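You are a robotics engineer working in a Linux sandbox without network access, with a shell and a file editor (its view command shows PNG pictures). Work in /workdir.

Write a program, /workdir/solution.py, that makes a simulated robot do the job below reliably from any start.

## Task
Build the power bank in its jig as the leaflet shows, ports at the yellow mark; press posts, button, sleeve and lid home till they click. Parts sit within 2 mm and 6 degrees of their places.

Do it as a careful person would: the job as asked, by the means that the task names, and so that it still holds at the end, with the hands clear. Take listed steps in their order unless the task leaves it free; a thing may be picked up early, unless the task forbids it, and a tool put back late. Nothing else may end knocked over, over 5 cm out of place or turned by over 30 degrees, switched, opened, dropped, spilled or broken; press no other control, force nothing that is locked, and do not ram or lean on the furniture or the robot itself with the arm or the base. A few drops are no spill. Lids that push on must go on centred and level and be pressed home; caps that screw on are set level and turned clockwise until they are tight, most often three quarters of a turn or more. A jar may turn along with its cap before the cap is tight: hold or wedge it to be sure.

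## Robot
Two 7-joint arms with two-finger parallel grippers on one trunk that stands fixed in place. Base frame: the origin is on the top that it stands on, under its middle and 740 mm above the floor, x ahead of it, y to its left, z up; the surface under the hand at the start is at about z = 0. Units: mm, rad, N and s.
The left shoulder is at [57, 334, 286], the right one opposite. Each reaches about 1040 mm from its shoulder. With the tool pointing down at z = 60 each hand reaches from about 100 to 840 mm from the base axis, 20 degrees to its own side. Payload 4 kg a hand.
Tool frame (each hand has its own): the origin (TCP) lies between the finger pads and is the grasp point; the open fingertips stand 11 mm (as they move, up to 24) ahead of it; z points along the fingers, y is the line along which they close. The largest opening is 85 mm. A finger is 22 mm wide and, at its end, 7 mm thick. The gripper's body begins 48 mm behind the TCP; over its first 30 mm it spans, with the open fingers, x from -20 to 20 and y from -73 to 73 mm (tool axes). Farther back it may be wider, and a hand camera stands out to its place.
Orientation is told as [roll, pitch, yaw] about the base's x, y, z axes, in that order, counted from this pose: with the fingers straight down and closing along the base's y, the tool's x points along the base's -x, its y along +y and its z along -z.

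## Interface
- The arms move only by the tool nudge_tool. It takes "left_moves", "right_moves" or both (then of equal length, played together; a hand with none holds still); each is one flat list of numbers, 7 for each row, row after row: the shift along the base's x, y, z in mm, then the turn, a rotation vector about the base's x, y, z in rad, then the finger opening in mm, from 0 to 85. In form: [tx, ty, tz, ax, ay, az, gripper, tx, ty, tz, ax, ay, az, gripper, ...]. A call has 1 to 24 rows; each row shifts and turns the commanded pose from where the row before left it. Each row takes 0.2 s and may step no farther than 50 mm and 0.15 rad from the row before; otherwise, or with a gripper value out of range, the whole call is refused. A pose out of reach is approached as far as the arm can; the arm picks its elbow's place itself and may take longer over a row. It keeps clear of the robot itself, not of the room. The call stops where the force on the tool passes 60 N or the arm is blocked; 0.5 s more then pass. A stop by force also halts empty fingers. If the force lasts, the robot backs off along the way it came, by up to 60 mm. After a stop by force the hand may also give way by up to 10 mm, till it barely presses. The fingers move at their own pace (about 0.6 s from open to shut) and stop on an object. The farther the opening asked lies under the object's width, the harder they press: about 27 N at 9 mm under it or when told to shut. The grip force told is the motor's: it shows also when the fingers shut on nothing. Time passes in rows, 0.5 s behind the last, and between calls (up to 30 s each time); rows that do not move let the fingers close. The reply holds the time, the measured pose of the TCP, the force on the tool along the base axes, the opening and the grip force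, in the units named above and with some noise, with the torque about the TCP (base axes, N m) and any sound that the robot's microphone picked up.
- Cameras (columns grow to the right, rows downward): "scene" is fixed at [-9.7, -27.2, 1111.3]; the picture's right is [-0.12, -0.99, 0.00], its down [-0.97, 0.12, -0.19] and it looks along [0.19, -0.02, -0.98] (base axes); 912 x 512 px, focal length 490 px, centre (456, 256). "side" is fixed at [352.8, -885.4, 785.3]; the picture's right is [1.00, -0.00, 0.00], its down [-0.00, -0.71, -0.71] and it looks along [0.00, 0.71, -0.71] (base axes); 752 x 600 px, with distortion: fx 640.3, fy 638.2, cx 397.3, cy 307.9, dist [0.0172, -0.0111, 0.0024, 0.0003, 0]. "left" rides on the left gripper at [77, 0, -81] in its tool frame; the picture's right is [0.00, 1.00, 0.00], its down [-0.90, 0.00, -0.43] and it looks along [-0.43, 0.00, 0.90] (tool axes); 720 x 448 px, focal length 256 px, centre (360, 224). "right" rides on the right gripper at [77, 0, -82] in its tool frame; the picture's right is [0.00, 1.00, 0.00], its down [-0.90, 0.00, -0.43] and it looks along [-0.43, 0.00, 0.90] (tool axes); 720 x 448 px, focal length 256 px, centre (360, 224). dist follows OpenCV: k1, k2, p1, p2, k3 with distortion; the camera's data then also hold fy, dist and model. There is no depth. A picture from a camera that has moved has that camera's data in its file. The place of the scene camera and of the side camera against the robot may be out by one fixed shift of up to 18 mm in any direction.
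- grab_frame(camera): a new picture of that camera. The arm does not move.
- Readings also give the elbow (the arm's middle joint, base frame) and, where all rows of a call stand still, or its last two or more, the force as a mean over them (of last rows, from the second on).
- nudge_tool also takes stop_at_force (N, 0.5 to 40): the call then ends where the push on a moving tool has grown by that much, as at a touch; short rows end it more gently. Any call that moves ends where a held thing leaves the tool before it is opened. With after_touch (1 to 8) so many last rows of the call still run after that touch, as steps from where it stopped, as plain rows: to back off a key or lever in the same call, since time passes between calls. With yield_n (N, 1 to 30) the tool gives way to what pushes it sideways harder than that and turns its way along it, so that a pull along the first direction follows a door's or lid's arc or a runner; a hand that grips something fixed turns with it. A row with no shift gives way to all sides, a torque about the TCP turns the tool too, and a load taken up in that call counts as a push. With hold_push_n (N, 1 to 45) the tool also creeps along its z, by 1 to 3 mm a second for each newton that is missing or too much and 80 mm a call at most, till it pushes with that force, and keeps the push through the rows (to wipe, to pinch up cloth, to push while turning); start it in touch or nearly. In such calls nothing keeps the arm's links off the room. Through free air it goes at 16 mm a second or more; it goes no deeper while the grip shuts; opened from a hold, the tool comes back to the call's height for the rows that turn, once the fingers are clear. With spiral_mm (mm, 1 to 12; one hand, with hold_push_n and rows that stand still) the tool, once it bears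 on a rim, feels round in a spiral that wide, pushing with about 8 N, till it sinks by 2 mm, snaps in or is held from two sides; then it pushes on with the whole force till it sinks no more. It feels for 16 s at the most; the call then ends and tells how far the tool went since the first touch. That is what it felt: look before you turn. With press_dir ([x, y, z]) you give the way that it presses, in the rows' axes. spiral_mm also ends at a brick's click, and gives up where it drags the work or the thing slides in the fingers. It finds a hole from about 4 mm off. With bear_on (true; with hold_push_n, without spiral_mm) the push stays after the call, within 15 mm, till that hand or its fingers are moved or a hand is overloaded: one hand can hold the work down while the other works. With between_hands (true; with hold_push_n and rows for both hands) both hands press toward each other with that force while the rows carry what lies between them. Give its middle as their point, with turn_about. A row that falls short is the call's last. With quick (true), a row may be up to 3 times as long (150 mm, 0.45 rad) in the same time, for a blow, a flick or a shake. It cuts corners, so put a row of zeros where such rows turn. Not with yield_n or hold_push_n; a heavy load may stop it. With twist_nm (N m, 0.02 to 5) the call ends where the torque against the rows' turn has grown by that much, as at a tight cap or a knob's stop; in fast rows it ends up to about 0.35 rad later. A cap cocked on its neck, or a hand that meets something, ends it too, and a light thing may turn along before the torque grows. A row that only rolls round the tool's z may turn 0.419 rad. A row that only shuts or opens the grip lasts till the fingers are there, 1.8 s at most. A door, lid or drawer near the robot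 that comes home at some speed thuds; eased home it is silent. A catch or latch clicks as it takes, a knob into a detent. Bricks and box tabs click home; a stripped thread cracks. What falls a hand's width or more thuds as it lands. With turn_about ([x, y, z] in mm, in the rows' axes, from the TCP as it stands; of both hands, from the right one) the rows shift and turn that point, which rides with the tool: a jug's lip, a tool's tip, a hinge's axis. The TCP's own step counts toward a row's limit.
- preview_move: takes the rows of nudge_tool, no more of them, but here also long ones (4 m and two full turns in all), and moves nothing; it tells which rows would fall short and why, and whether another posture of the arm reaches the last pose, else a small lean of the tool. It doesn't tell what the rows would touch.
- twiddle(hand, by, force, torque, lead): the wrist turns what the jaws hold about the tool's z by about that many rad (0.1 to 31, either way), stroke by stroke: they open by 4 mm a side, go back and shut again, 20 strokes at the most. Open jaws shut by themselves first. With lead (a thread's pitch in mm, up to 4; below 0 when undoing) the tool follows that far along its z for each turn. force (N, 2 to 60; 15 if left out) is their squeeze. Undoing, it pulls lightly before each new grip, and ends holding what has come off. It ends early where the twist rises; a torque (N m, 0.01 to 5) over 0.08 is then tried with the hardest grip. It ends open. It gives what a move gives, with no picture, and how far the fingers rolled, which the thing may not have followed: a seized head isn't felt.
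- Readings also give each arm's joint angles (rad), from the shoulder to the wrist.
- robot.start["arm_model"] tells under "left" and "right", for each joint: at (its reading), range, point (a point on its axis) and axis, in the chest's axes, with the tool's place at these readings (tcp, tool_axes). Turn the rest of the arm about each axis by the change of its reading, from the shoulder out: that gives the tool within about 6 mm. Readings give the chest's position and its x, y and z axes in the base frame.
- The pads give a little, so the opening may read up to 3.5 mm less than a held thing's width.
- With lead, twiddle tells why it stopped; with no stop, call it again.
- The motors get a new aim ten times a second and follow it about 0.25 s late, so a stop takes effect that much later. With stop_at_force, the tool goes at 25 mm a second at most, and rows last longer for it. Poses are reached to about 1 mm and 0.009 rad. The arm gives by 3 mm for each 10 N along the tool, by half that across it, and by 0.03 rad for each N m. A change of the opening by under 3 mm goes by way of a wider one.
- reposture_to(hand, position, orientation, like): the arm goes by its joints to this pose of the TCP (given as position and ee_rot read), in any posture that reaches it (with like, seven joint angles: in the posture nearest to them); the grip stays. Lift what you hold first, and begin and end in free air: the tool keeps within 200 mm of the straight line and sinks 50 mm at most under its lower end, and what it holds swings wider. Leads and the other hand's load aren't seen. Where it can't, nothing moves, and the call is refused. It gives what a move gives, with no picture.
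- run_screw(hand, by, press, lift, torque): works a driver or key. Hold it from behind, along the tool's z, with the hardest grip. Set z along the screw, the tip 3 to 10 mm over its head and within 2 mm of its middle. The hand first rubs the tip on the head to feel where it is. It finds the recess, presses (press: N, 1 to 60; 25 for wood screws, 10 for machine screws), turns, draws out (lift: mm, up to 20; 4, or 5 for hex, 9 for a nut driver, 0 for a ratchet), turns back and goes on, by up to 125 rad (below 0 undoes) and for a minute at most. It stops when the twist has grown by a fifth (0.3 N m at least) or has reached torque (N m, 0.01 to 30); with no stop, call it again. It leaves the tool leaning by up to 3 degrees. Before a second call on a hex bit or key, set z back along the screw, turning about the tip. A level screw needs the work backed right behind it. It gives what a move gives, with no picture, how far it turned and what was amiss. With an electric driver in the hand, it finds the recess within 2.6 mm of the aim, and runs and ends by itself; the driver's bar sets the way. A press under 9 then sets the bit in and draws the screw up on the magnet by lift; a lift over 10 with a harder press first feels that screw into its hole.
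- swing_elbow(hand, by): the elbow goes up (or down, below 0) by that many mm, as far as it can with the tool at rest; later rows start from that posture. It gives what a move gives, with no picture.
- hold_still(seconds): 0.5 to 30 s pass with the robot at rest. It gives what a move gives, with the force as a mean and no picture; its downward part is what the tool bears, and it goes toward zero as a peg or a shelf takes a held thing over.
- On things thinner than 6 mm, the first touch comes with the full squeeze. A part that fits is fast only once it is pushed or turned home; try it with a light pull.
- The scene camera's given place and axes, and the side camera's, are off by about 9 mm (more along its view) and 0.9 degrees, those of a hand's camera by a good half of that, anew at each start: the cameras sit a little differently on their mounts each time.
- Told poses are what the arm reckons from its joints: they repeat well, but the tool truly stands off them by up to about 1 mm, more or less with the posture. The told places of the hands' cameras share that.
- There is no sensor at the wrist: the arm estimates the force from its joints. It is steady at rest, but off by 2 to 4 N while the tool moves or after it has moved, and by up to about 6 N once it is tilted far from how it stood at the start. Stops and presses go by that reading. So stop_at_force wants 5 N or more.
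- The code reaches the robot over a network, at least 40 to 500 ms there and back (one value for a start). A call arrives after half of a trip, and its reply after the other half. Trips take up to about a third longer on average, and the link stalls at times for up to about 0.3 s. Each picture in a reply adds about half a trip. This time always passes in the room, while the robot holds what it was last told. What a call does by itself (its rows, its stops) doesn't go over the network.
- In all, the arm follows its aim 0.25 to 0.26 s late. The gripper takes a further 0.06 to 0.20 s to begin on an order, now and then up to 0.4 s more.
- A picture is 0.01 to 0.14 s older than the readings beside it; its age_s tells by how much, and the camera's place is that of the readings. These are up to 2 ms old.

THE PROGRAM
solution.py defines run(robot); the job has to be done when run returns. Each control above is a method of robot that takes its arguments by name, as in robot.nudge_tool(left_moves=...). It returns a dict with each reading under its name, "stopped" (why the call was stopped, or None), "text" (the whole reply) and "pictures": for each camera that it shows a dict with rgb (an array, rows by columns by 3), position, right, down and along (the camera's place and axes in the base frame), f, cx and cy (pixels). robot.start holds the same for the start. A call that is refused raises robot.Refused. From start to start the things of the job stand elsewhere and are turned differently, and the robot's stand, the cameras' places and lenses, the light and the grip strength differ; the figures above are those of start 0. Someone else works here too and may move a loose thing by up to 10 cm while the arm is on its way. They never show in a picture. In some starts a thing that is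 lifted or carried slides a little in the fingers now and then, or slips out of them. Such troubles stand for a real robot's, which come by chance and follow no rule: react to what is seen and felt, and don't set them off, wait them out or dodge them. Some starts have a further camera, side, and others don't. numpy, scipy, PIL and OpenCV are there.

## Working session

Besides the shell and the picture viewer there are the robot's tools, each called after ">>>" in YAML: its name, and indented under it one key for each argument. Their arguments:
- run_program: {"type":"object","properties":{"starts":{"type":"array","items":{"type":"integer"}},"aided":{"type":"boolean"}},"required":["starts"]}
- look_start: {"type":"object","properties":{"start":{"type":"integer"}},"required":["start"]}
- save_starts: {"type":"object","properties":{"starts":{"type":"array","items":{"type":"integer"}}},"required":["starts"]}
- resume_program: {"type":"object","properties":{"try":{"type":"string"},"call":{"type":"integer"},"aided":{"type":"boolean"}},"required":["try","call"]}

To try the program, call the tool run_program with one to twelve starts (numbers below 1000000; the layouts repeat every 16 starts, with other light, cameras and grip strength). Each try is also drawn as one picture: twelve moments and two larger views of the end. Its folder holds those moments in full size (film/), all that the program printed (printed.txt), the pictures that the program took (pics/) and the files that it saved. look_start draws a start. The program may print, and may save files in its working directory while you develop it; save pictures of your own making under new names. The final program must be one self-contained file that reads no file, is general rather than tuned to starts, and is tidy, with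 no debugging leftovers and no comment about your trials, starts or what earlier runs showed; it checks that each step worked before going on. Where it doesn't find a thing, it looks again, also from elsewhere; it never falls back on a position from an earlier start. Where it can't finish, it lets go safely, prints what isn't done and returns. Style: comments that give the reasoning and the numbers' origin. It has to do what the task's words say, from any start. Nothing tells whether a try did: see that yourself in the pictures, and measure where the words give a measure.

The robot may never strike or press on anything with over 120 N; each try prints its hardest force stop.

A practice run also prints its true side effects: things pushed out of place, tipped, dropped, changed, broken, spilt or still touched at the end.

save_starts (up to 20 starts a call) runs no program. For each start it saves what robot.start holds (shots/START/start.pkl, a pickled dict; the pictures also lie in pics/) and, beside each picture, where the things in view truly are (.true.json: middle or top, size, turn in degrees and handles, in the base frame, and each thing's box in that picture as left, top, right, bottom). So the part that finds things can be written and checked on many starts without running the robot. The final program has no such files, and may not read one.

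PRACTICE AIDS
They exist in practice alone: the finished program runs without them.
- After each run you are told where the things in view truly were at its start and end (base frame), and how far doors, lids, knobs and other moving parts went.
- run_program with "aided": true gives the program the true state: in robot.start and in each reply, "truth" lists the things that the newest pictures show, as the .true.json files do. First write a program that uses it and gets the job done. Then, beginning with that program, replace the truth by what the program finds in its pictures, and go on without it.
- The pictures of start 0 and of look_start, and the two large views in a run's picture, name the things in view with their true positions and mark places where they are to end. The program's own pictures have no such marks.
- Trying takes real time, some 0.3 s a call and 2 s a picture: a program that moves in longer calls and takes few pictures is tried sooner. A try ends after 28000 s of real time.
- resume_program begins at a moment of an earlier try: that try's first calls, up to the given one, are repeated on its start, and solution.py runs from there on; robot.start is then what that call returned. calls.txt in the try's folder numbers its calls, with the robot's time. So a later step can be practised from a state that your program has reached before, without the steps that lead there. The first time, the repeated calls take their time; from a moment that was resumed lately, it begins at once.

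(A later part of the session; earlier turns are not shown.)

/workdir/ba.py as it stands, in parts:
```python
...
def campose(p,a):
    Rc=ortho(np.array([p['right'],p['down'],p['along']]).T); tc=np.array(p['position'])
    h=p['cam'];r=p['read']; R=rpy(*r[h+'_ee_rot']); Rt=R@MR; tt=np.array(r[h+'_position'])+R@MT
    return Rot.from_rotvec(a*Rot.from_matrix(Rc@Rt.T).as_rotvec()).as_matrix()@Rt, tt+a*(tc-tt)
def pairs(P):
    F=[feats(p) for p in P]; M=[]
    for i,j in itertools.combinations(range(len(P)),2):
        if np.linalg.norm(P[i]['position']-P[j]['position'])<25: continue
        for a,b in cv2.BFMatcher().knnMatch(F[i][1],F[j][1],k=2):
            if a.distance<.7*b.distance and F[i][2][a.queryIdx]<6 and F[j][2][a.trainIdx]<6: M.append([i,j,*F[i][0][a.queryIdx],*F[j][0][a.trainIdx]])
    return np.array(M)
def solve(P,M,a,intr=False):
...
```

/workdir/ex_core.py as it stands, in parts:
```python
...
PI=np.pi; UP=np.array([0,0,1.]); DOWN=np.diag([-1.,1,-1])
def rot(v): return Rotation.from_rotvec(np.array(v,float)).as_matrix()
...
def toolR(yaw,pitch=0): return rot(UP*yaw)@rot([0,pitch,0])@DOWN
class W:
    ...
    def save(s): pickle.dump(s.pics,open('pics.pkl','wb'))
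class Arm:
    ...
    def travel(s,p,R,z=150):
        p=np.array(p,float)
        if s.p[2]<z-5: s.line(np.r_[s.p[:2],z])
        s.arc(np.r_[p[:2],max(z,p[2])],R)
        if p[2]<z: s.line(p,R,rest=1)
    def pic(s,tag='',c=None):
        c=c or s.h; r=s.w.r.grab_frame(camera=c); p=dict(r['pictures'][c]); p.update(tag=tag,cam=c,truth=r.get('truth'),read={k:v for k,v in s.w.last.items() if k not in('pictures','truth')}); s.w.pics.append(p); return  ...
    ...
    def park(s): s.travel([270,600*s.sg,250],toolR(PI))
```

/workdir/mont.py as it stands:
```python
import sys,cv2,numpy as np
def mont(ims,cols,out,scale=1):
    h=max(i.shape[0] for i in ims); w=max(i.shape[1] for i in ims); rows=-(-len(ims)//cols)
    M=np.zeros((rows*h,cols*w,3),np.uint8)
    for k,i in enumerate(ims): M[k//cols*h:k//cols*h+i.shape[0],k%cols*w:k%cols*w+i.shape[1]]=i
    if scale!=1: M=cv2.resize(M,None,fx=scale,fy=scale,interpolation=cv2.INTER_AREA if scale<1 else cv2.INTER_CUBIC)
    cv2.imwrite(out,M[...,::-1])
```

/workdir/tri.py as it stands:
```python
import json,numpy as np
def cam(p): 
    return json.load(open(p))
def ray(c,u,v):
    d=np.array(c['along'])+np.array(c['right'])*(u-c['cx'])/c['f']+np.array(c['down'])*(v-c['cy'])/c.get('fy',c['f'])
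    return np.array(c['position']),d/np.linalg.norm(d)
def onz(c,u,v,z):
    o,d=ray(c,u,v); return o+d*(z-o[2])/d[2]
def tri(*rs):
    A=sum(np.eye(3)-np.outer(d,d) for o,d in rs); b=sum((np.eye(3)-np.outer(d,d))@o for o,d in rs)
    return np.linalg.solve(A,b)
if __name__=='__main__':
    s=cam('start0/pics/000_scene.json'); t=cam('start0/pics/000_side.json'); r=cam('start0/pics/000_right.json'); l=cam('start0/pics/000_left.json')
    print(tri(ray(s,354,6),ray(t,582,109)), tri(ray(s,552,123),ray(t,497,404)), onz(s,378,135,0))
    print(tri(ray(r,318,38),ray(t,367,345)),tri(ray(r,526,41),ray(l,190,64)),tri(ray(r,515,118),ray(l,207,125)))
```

View /tmp/a.png

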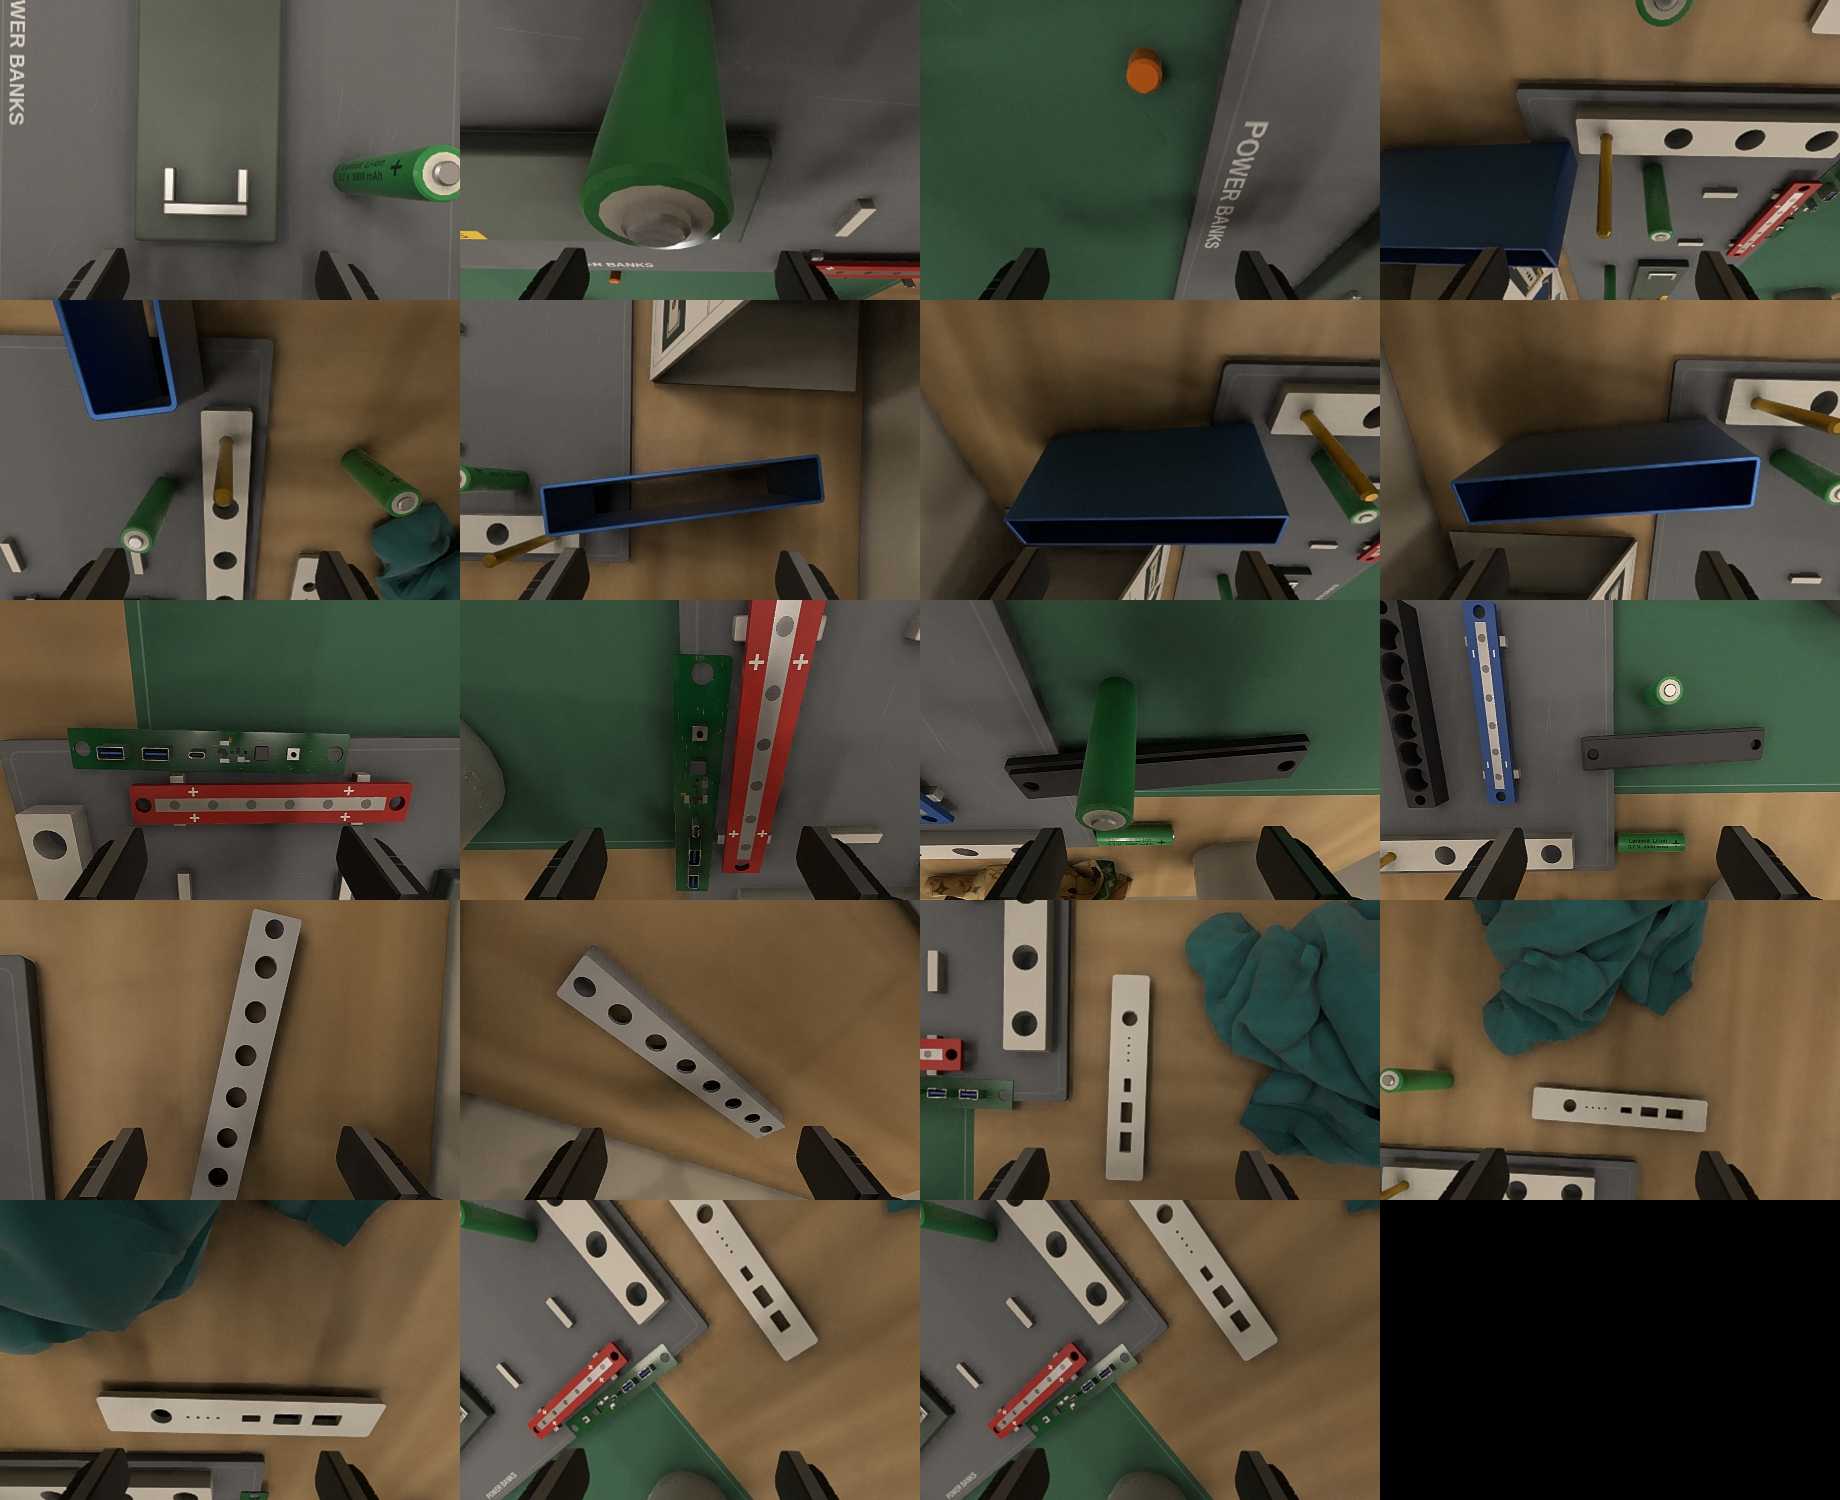

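View /tmp/b.png

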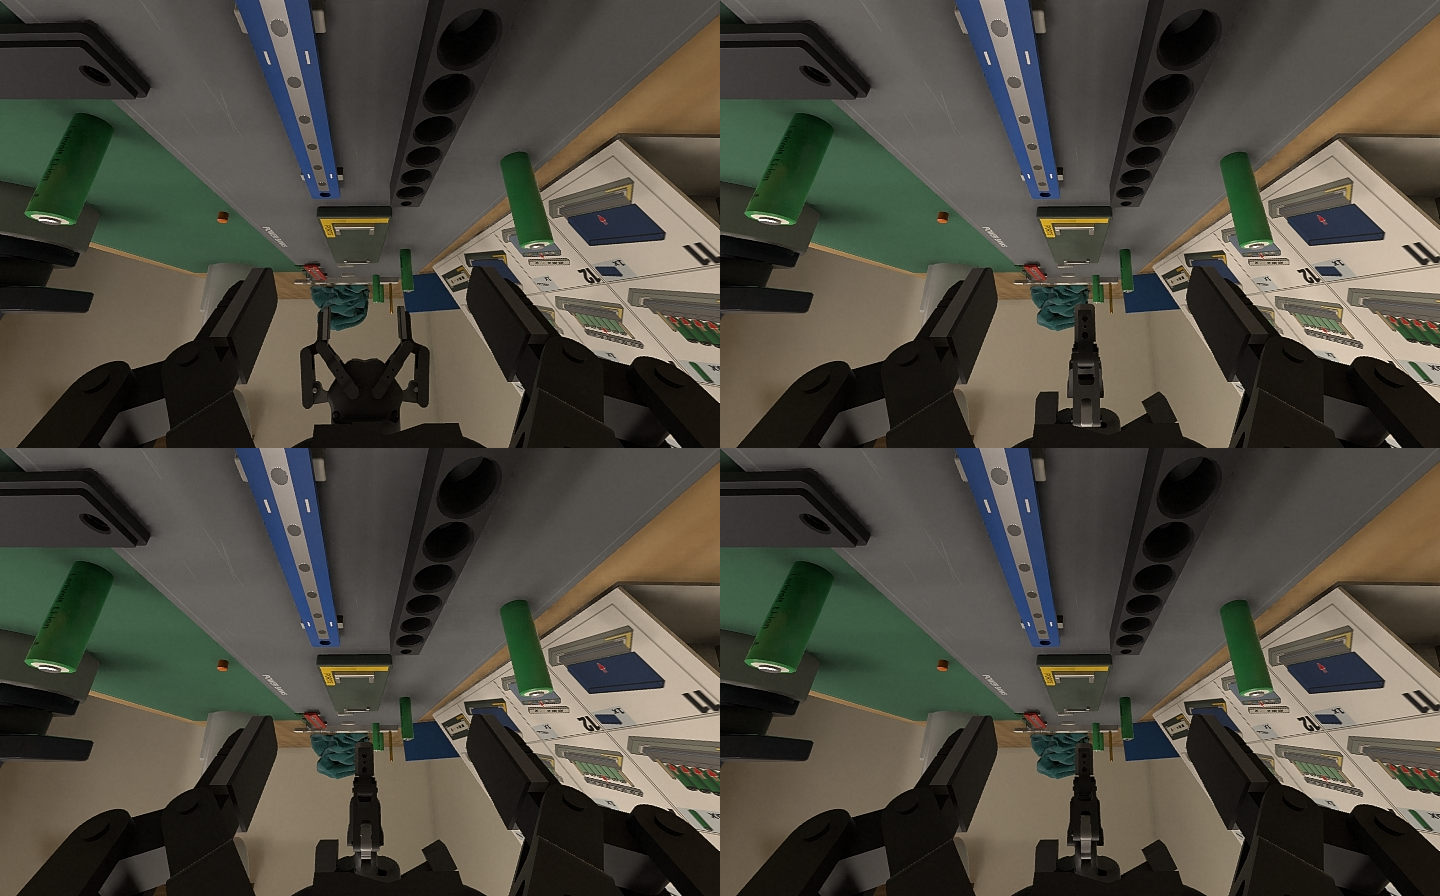

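```bash
cd /workdir; cat > t2.py <<'E'
from ba import *
PP=pickle.load(open('runs/005_start0/pics.pkl','rb'))+pickle.load(open('runs/003_start0/pics.pkl','rb'))
print([t for t in PP[24]['truth']], set(t['name'] for p in PP[:33] for t in p['truth']))
X={}
for h in('right','left'):
    P=[p for p in PP if p['cam']==h and p['tag'] not in('grip','other')]; M=pairs(P)
    for a in(0,.5,1): X[h,a]=solve(P,M,a)
    for a in(0,.5,1): solve(P,M,a,True)
for p in PP:
    R,t=campose(p,.5); x=X[p['cam'],.5]; p['t']=t+R@x[3:6]; p['R']=R@Rot.from_rotvec(x[:3]).as_matrix()
pickle.dump(PP,open('cal0.pkl','wb'))
E
python3 t2.py
```

```text
[{'name': 'case foot', 'centre': [151.0, 155.0, 10.0], 'size': [166.0, 30.0, 10.0], 'yaw': -177.0, 'tilt': 3, 'foot_top_z': [0.0, 20.0]}, {'name': 'minus rail', 'centre': [307.0, 122.0, 17.0], 'size': [160.0, 24.0, 5.0], 'yaw': -90.0, 'tilt': 0, 'foot_top_z': [15.0, 20.0]}, {'name': 'deep cell spacer', 'centre': [373.0, 122.0, 18.0], 'size': [160.0, 24.0, 20.0], 'yaw': -90.0, 'tilt': 0, 'foot_top_z': [8.0, 28.0]}, {'name': 'shallow cell spacer', 'centre': [583.0, 218.0, 6.0], 'size': [160.0, 24.0, 12.0], 'yaw': -103.0, 'tilt': 0, 'foot_top_z': [0.0, 12.0]}, {'name': 'plus rail', 'centre': [241.0, -322.0, 17.0], 'size': [160.0, 24.0, 5.0], 'yaw': -90.0, 'tilt': 0, 'foot_top_z': [15.0, 20.0]}, {'name': 'charging board', 'centre': [212.0, -357.0, 14.0], 'size': [160.0, 24.0, 13.0], 'yaw': 88.0, 'tilt': 0, 'foot_top_z': [8.0, 21.0]}, {'name': 'round cell', 'centre': [168.0, 248.0, 9.0], 'size': [18.0, 18.0, 67.0], 'yaw': 90.0, 'tilt': 90, 'foot_top_z': [-2.0, 20.0]}, {'name': 'round cell', 'centre': [447.0, 81.0, 42.0], 'size': [18.0, 18.0, 67.0], 'yaw': -7.0, 'tilt': 0, 'foot_top_z': [8.0, 75.0]}, {'name': 'round cell', 'centre': [170.0, 111.0, 34.0], 'size':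 [18.0, 18.0, 67.0], 'yaw': -153.0, 'tilt': 0, 'foot_top_z': [0.0, 67.0]}, {'name': 'round cell', 'centre': [375.0, -405.0, 42.0], 'size': [18.0, 18.0, 67.0], 'yaw': 142.0, 'tilt': 0, 'foot_top_z': [8.0, 75.0]}, {'name': 'round cell', 'centre': [397.0, -547.0, 34.0], 'size': [18.0, 18.0, 67.0], 'yaw': 110.0, 'tilt': 0, 'foot_top_z': [0.0, 67.0]}, {'name': 'round cell', 'centre': [409.0, -169.0, 42.0], 'size': [18.0, 18.0, 67.0], 'yaw': -97.0, 'tilt': 0, 'foot_top_z': [8.0, 75.0]}, {'name': 'brass post', 'centre': [415.0, 252.0, 53.0], 'size': [8.0, 8.0, 89.0], 'yaw': -90.0, 'tilt': 0, 'foot_top_z': [8.0, 97.0]}, {'name': 'brass post', 'centre': [415.0, -452.0, 53.0], 'size': [8.0, 8.0, 89.0], 'yaw': -90.0, 'tilt': 0, 'foot_top_z': [8.0, 97.0]}, {'name': 'push button', 'centre': [180.0, -31.0, 5.0], 'size': [10.0, 10.0, 10.0], 'yaw': 18.0, 'tilt': 0, 'foot_top_z': [0.0, 11.0]}, {'name': 'case sleeve', 'centre': [526.0, -412.0, 49.0], 'size': [166.0, 30.0, 88.0], 'yaw': 8.0, 'tilt': 3, 'foot_top_z': [0.0, 98.0]}] {'round cell', 'minus rail', 'shallow cell spacer', 'plus rail', 'brass post', 'case sleeve', 'charging board', 'push button', 'deep cell spacer', 'case foot'}
0 2589 med 0.152 [-0.0043  0.004  -0.0149  2.2531 -6.9699  1.7546]
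0.5 2594 med 0.141 [-0.0034  0.0041 -0.0148  2.2619 -6.7451  1.8997]
1 2590 med 0.171 [-0.0022  0.0044 -0.0145  2.1737 -6.4669  2.0899]
0 2590 med 0.152 [-0.004   0.0038 -0.0149  2.2045 -7.0081  1.6865  0.0061 -0.1662 -0.1417 -0.0007]
0.5 2595 med 0.141 [-0.0035  0.0042 -0.0148  2.3019 -6.6981  1.9975 -0.2099  0.0958  0.1006 -0.0007]
1 2587 med 0.162 [-0.0028  0.0044 -0.0147  2.437  -6.3243  2.3644 -0.5183  0.3561  0.3724 -0.0009]
0 939 med 0.14 [-0.0087  0.0036  0.0077 -5.6545  2.3959  4.5298]
0.5 940 med 0.127 [-0.0086  0.0037  0.0083 -5.6644  2.444   4.2157]
1 941 med 0.142 [-0.0083  0.0038  0.0088 -5.6845  2.5301  3.9024]
0 938 med 0.15 [-0.0079  0.0037  0.0074 -5.4132  2.8217  4.9079 -0.1049  0.3152  0.2687  0.0025]
0.5 940 med 0.134 [-0.0079  0.0036  0.008  -5.4418  2.8979  4.4407 -0.0058  0.2557  0.3446  0.0017]
1 940 med 0.148 [-0.0081  0.0037  0.0087 -5.4882  2.9896  4.1722 -0.2202  0.2016  0.4975  0.0008]
```

```bash
cd /workdir; cat > orth.py <<'E'
from ex_core import *
from mont import mont
def proj(p,X):
    c=(X-p['t'])@p['R']; return c[...,:2]/c[...,2:]*p['f']+[359.5,223.5]
def ortho(p,o,R,hw,hh,s=6,gain=1,grid=True):
    u,v=np.meshgrid((np.arange(2*hw*s)+.0)/s-hw,hh-(np.arange(2*hh*s)+.0)/s)
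    uv=proj(p,np.array(o)+u[...,None]*R[:,0]+v[...,None]*R[:,1]).astype(np.float32)
    im=np.clip(cv2.remap(p['rgb'],uv[...,0],uv[...,1],cv2.INTER_CUBIC)*float(gain),0,255).astype(np.uint8)
    if grid:
        for x in range(-hw//10*10,hw+1,10):
            for y in range(-hh//10*10,hh+1,10): cv2.circle(im,(int((x+hw)*s),int((hh-y)*s)),1,(255,0,255),-1)
            cv2.putText(im,str(x),(int((x+hw)*s)-8,10),0,.35,(255,255,0))
    return im
def Z(d): return rot(UP*np.radians(d))
E
python3 -c "
from orth import *
P=pickle.load(open('cal0.pkl','rb'))
# jig height by photo-consistency
for nm,o,hw,hh,ids in [('ports',[311,-24],20,5,[1,2,3,4,13,14,15,16,17,42]),('br',[340,-187],5,24,[1,2,3,4,5,13,14,15,16,17,41]),('lid',[232,-545],80,80,[24,25,26,27]),('rack',[340,252],12,70,[21,33+34,33+35,33+41,33+30]),('mat',[222,-100],45,8,[1,2,3,4,13,14,15,16,17,42,43])]:
  sc=[]
  for z in np.arange(2,40,.25):
    I=np.array([ortho(P[i],[*o,z],Z(-90) if nm!='lid' else Z(0),hw if nm!='lid' else 65,hh if nm!='lid' else 10,2,grid=False).mean(2) for i in ids]); I-=I.mean((1,2),keepdims=True); I/=I.std((1,2),keepdims=True)+1e-6; sc.append((I.mean(0).var(),z))
  print(nm,max(sc))
mont([ortho(P[42],[340,-100,20],Z(-90),110,42),ortho(P[5],[340,-100,20],Z(-90),110,42)],1,'/tmp/a.png')
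mont([ortho(P[33+28],[151,155,15],Z(3)@rot([0,-.06,0]),90,20,8,2),ortho(P[33+34],[307,122,20],Z(-90),90,20,8),ortho(P[33+34],[373,122,28],Z(-90),90,20,8,2.5),ortho(P[22],[583,218,12],Z(-103),90,20,8),ortho(P[18],[212,-357,12],Z(88),90,20,8,1.5),ortho(P[24],[232,-545,8],Z(0),90,20,8)],1,'/tmp/b.png')
"
```

```text
ports (np.float64(0.9062969723071822), np.float64(25.75))
br (np.float64(0.8882016172625907), np.float64(26.25))
lid (np.float64(0.956126710581127), np.float64(9.75))
rack (np.float64(0.42986274092854104), np.float64(21.5))
mat (np.float64(0.898810543767293), np.float64(8.0))
```

View /tmp/a.png

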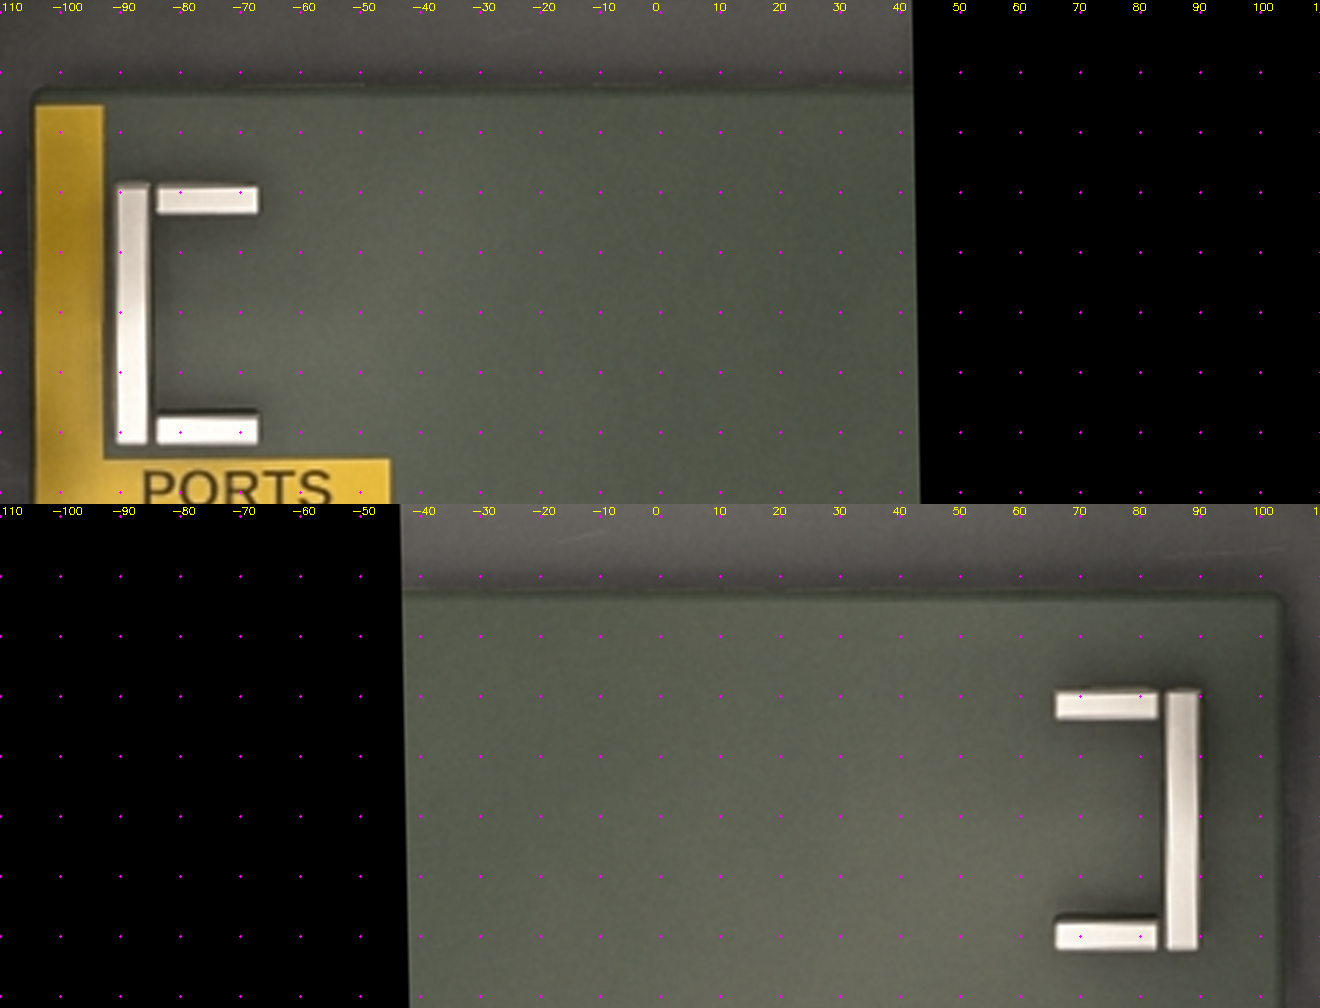

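View /tmp/b.png

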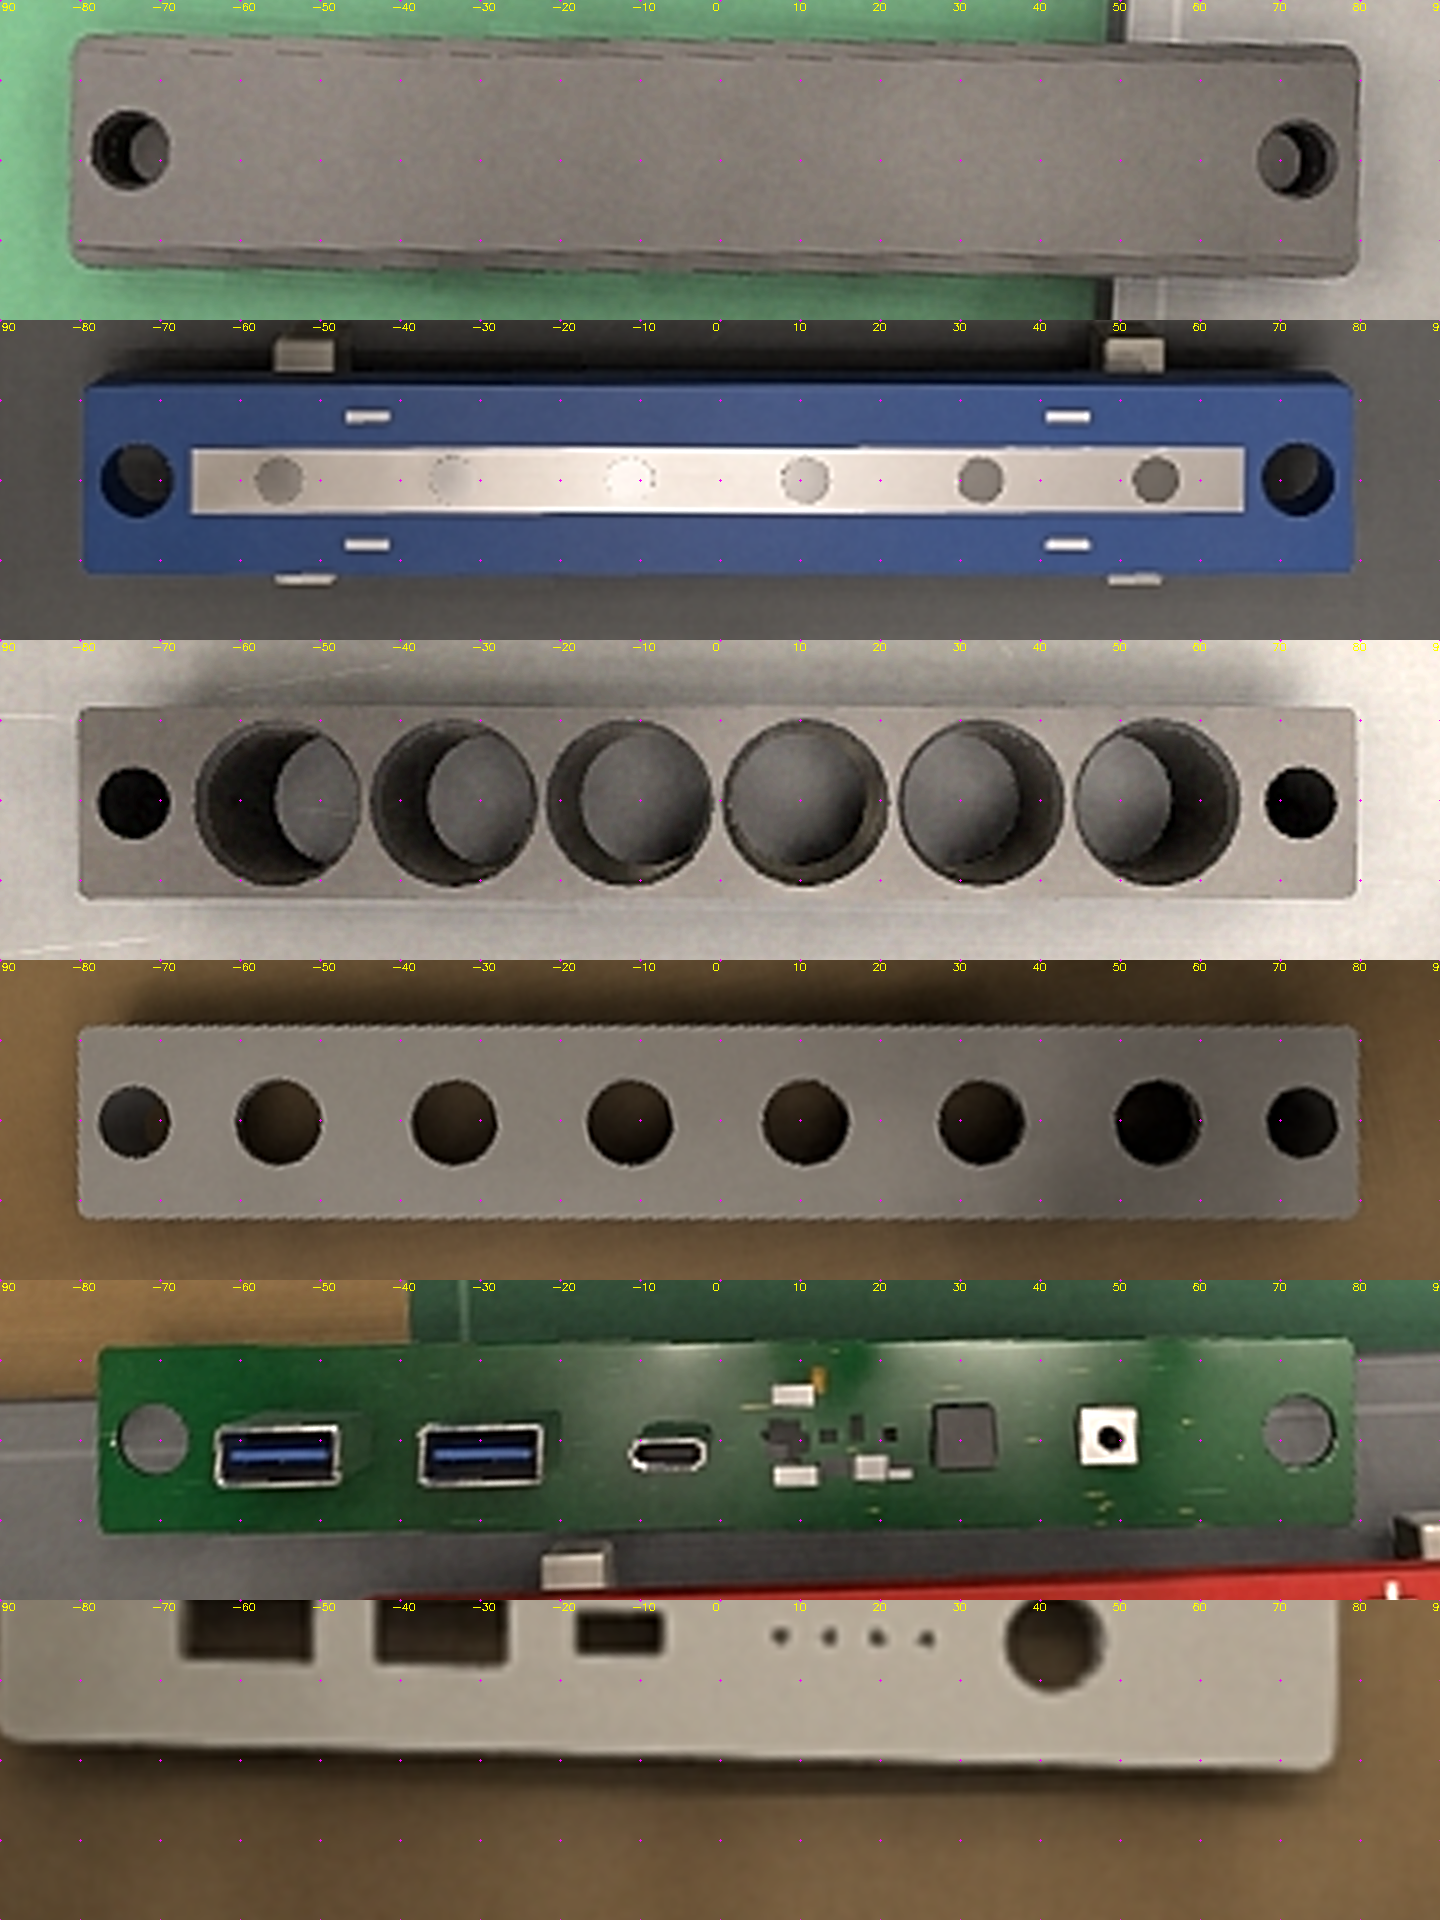

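```bash
cd /workdir; python3 -c "
from orth import *
P=pickle.load(open('cal0.pkl','rb'))
for nm,o,a,hw,hh,ids in [('ports',[311.5,-32],-90,17,4,[1,2,3,4,13,14,15,16,17,42]),('br',[340,-175],-90,13,24,[1,2,3,4,5,13,14,15,16,17,41]),('rack',[326,-452],0,60,12,[8,9,12,24,27]),('pcb',[214.5,-284],88,8,8,[18,19,27]),('sw',[213.7,-308],88,4.5,4.5,[18,19,27]),('sw',[213.7,-308],88,2.5,2.5,[18,19,27]),('usbc',[212,-364],88,5,2.5,[18,19,27]),('usb',[211,-388],88,7,4,[18,19,27]),('cell',[409,-169],0,8,8,[1,2,3,4,5,13,14,15,16,17])]:
  sc=[]
  for z in np.arange(2,80,.25):
    I=np.array([ortho(P[i],[*o,z],Z(a),hw,hh,2,grid=False).mean(2) for i in ids]); I-=I.mean((1,2),keepdims=True); I/=I.std((1,2),keepdims=True)+3; sc.append((I.mean(0).var(),z))
  print(nm,max(sc))
mont([ortho(P[14],[340,-100,24],Z(-90),110,42),ortho(P[24],[226.3,-529.5,10],Z(-1.5),110,20),ortho(P[18],[212,-357,9.6],Z(88.4),110,20,6,1.5),ortho(P[10],[526,-412,49]+Z(8)@rot([0,.06,0])@[0,0,44],Z(8)@rot([0,.06,0]),110,20)],1,'/tmp/a.png')
a=cv2.imread('/tmp/a.png'); a=a[a.max((1,2))>0]
b=ortho(P[14],[340,-100,8],Z(-90),440,160,1.5,grid=False)[...,::-1]
c=ortho(P[9],[340,-452,30],Z(0),110,20,6)[...,::-1]
d=np.hstack([cv2.resize(x,(330,330),interpolation=cv2.INTER_CUBIC) for x in (P[8]['rgb'][240:290,310:360],P[7]['rgb'][80:140,325:385],P[19]['rgb'][150:200,345:395],P[26]['rgb'][210:290,210:290])])[...,::-1]
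cv2.imwrite('/tmp/a.png',np.vstack([a,c,d]))
from tri import *
for i,uv in((10,(342,299)),(9,(403,79)),(24,(278,239))):
  p=P[i]; d=p['R']@[(uv[0]-359.5)/255.7,(uv[1]-223.5)/255.7,1]; print(p['t']+d*(8-p['t'][2])/d[2])
for i,uv in((10,(363,121)),(10,(566,130)),(10,(572,200))):
  p=P[i]; d=p['R']@[(uv[0]-359.5)/255.7,(uv[1]-223.5)/255.7,1]; print(p['t']+d*(0-p['t'][2])/d[2])
"
```

```text
ports (np.float64(0.8477895268284608), np.float64(25.75))
br (np.float64(0.7787927006829063), np.float64(26.25))
rack (np.float64(0.8341665596598021), np.float64(22.0))
pcb (np.float64(0.48447151069584315), np.float64(9.0))
sw (np.float64(0.6935236963934125), np.float64(12.0))
sw (np.float64(0.7085097366230266), np.float64(12.75))
usbc (np.float64(0.528943895466364), np.float64(20.0))
usb (np.float64(0.6357110207702413), np.float64(20.25))
cell (np.float64(0.6474943630029802), np.float64(73.0))
[ 515.085 -475.634    8.   ]
[ 475.    -478.793    8.   ]
[ 207.104 -481.122    8.   ]
[ 532.317 -308.711    0.   ]
[ 726.033 -314.168    0.   ]
[ 732.992 -380.803    0.   ]
```

View /tmp/a.png

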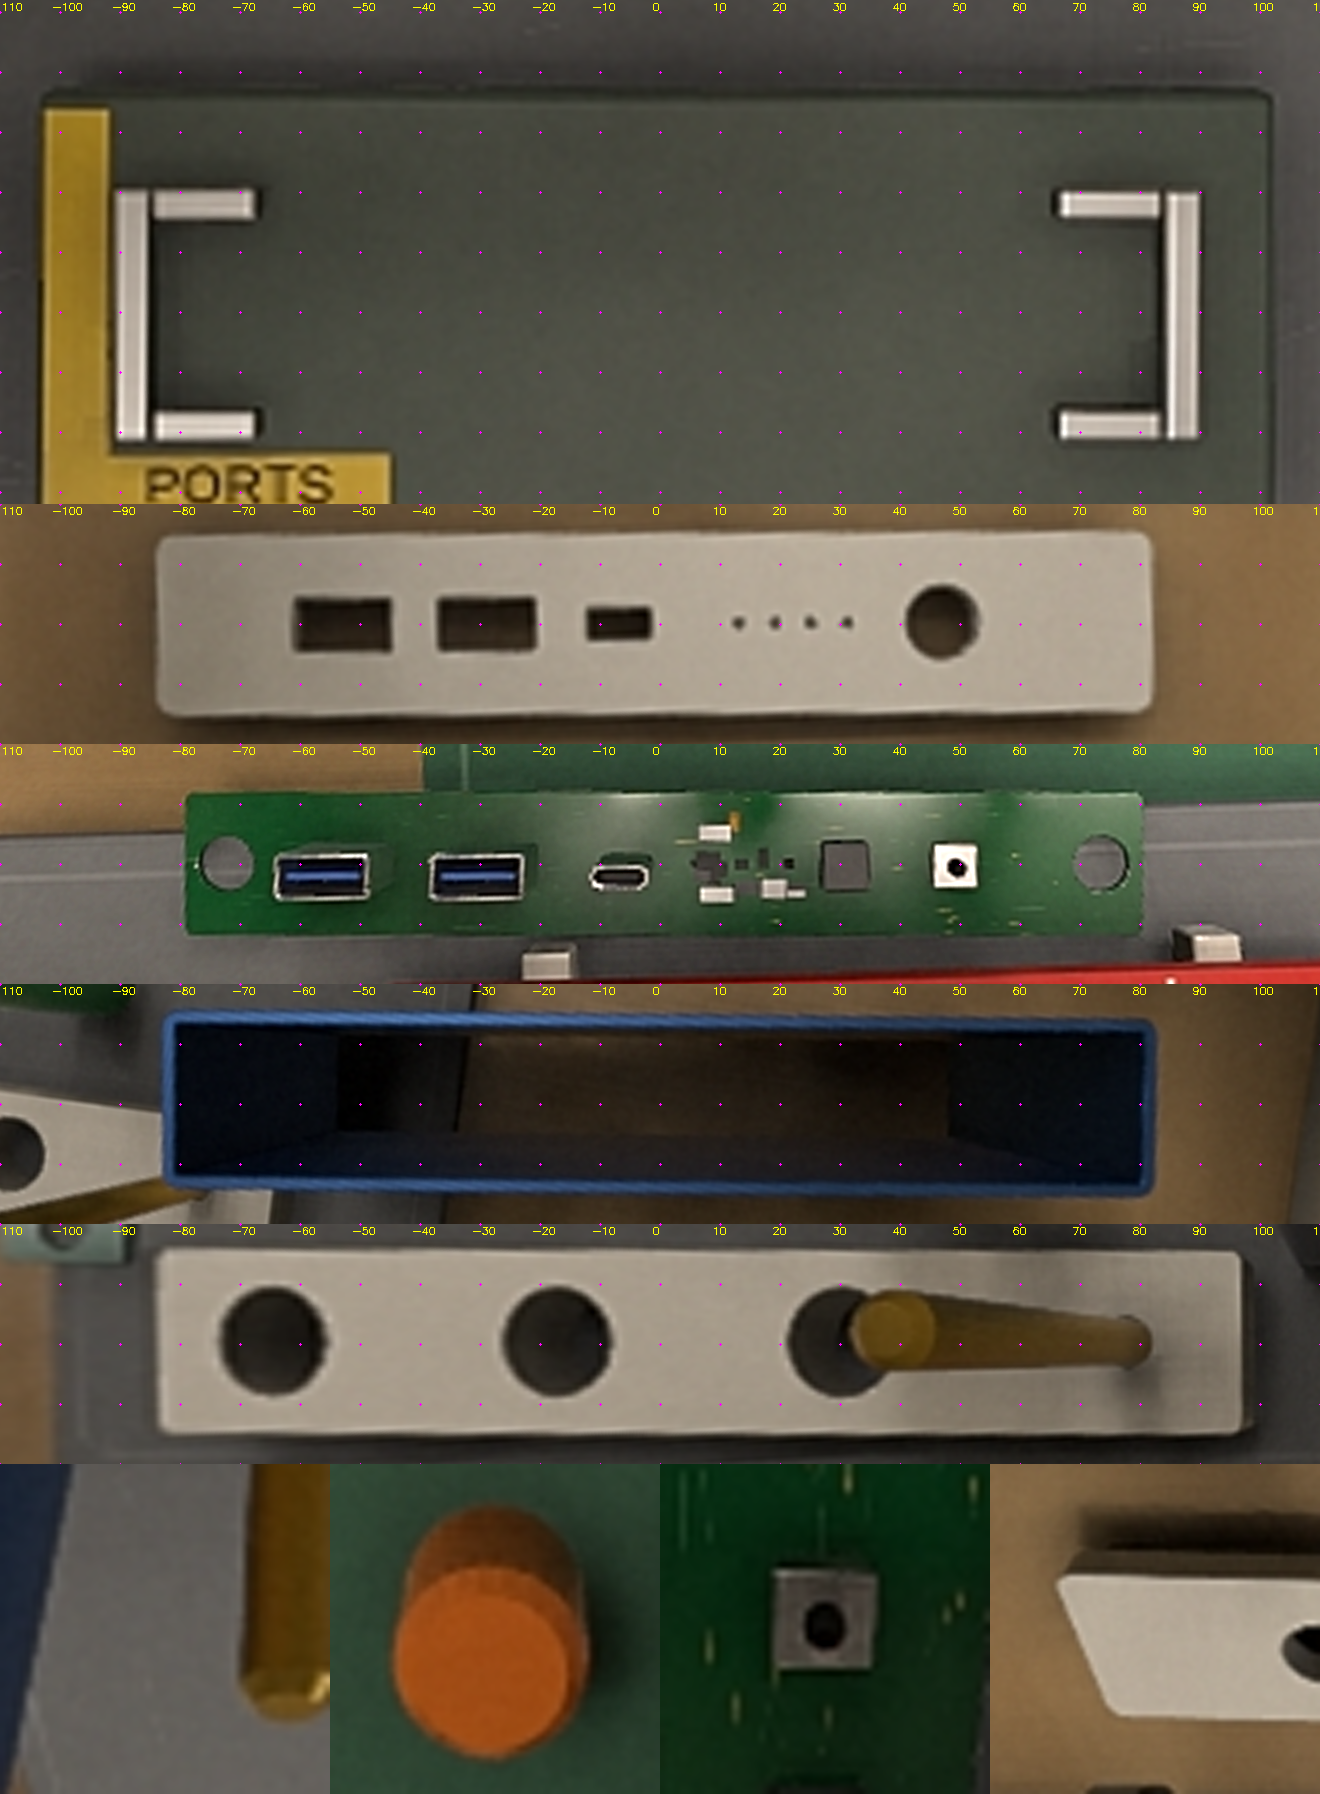

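```bash
cd /workdir; cat > t3.py <<'E'
from ex_core import *
V=[(380,430,250,PI/2,.3),(340,330,250,PI,0),(480,390,240,PI,.2),(470,170,220,PI,.4),(230,90,260,PI,.1),(340,20,130,PI,-.3),
   (350,-20,200,-PI/2,.4),(430,260,240,-PI/2,.3),(290,520,230,-PI/2-.6,-.1),(400,120,140,PI/2,-.2),(290,190,250,PI/2,.1),(300,290,250,.6,.4),(470,260,240,.6,.1)]
x,y=np.meshgrid(np.arange(60,700,25),np.arange(600,-1,-25)); cnt=0; best=np.full(x.shape,90.)
for sg in(1,-1):
  for X,Y,Zz,yaw,pitch in V:
    R=toolR(yaw*sg,pitch); p=np.array([X,Y*sg,Zz]); w=p-309.5*R[:,2]-[60,330*sg,286]
    if sg==1: print(round(np.hypot(*w[:2])),round(np.linalg.norm(w)),(p-309.5*R[:,2]).round(),(p+R@[77,0,-81]).round())
    c=p+R@[77,0,-81]; Rc=R@np.array([[0,1,0],[-.9028,0,-.43],[-.43,0,.9028]]).T
    d=np.stack([x,y,x*0+10],-1)-c; q=d@Rc; u=q[...,0]/q[...,2]*256; v=q[...,1]/q[...,2]*256
    ang=np.degrees(np.arctan2(np.hypot(d[...,0],d[...,1]),-d[...,2]))
    ok=(abs(u)<350)&(v>-220)&(v<190)&((v<40)|(abs(u)<70)|(v<abs(u)*.6-50))&(ang<42)&(q[...,2]>0)
    cnt=cnt+ok
print('\n'.join(f'{yy:4d} '+''.join('%x'%min(15,k) for k in r) for r,yy in zip(cnt,y[:,0])))
E
python3 t3.py; cat ex_core.py > solution.py; cat >> solution.py <<'E'
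V=[(380,430,250,PI/2,.3),(340,330,250,PI,0),(480,390,240,PI,.2),(450,170,220,PI,.4),(230,90,260,PI,.1),(340,20,140,PI,-.3),
   (350,-20,200,-PI/2,.4),(430,260,240,-PI/2,.3),(290,520,230,-PI/2-.6,-.1),(400,120,140,PI/2,-.2),(300,190,250,PI/2,.1),(300,290,250,.6,.4),(470,260,240,.6,.1)]
def run(robot):
    w=W(robot); t=time.time()
    w.R.park()
    for A in(w.L,w.R):
        for x,y,z,yaw,pitch in V:
            A.travel([x,y*A.sg,z],toolR(yaw*A.sg,pitch),130); A.pic('survey')
        A.park()
    A.pic('scene','scene')
    print(t,time.time()-t,w.last['clock'])
    w.save()
E
```

```text
373 454 [380. 521. 546.] [380. 380. 350.]
280 391 [340. 330. 560.] [417. 330. 331.]
363 445 [419. 390. 543.] [539. 390. 335.]
331 397 [349. 170. 505.] [509. 170. 325.]
277 396 [199.  90. 568.] [299.  90. 348.]
484 504 [431.  20. 426.] [437.  20. 185.]
553 587 [ 350. -141.  485.] [350.  19. 305.]
404 475 [430. 169. 536.] [430. 310. 340.]
328 414 [307. 546. 538.] [338. 590. 303.]
435 463 [400.  59. 443.] [400.  28. 204.]
255 373 [290. 221. 558.] [290. 121. 338.]
341 422 [399. 358. 535.] [267. 268. 355.]
439 511 [496. 277. 548.] [413. 221. 328.]
 600 01111111122333333211111111
 575 01111111133333443211111111
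 550 01112212233333444211111111
 525 01222222233333444321111111
 500 01332233344455675433222321
 475 11333454566666776544433331
 450 12233454666667777655443332
 425 12235556666777888756555332
 400 12225577878888788875555543
 375 12234788999999788865555544
 350 12235778999999877766555553
 325 12355577888888767765555553
 300 23366667788888878865555554
 275 22366667777777877766555553
 250 22346667999999a88766555433
 225 22246777899998988876655433
 200 222466878aaabcb88876544333
 175 3333667789bbccd99976643322
 150 33355566799bcdd88875533332
 125 33455556899ccdd99876553331
 100 3345555589abddd99997642221
  75 23555556689bbcc89986653311
  50 22565556689abcc8aa76754322
  25 2356677889aabab8a998755222
   0 446888888aaaaaa68888664222
```

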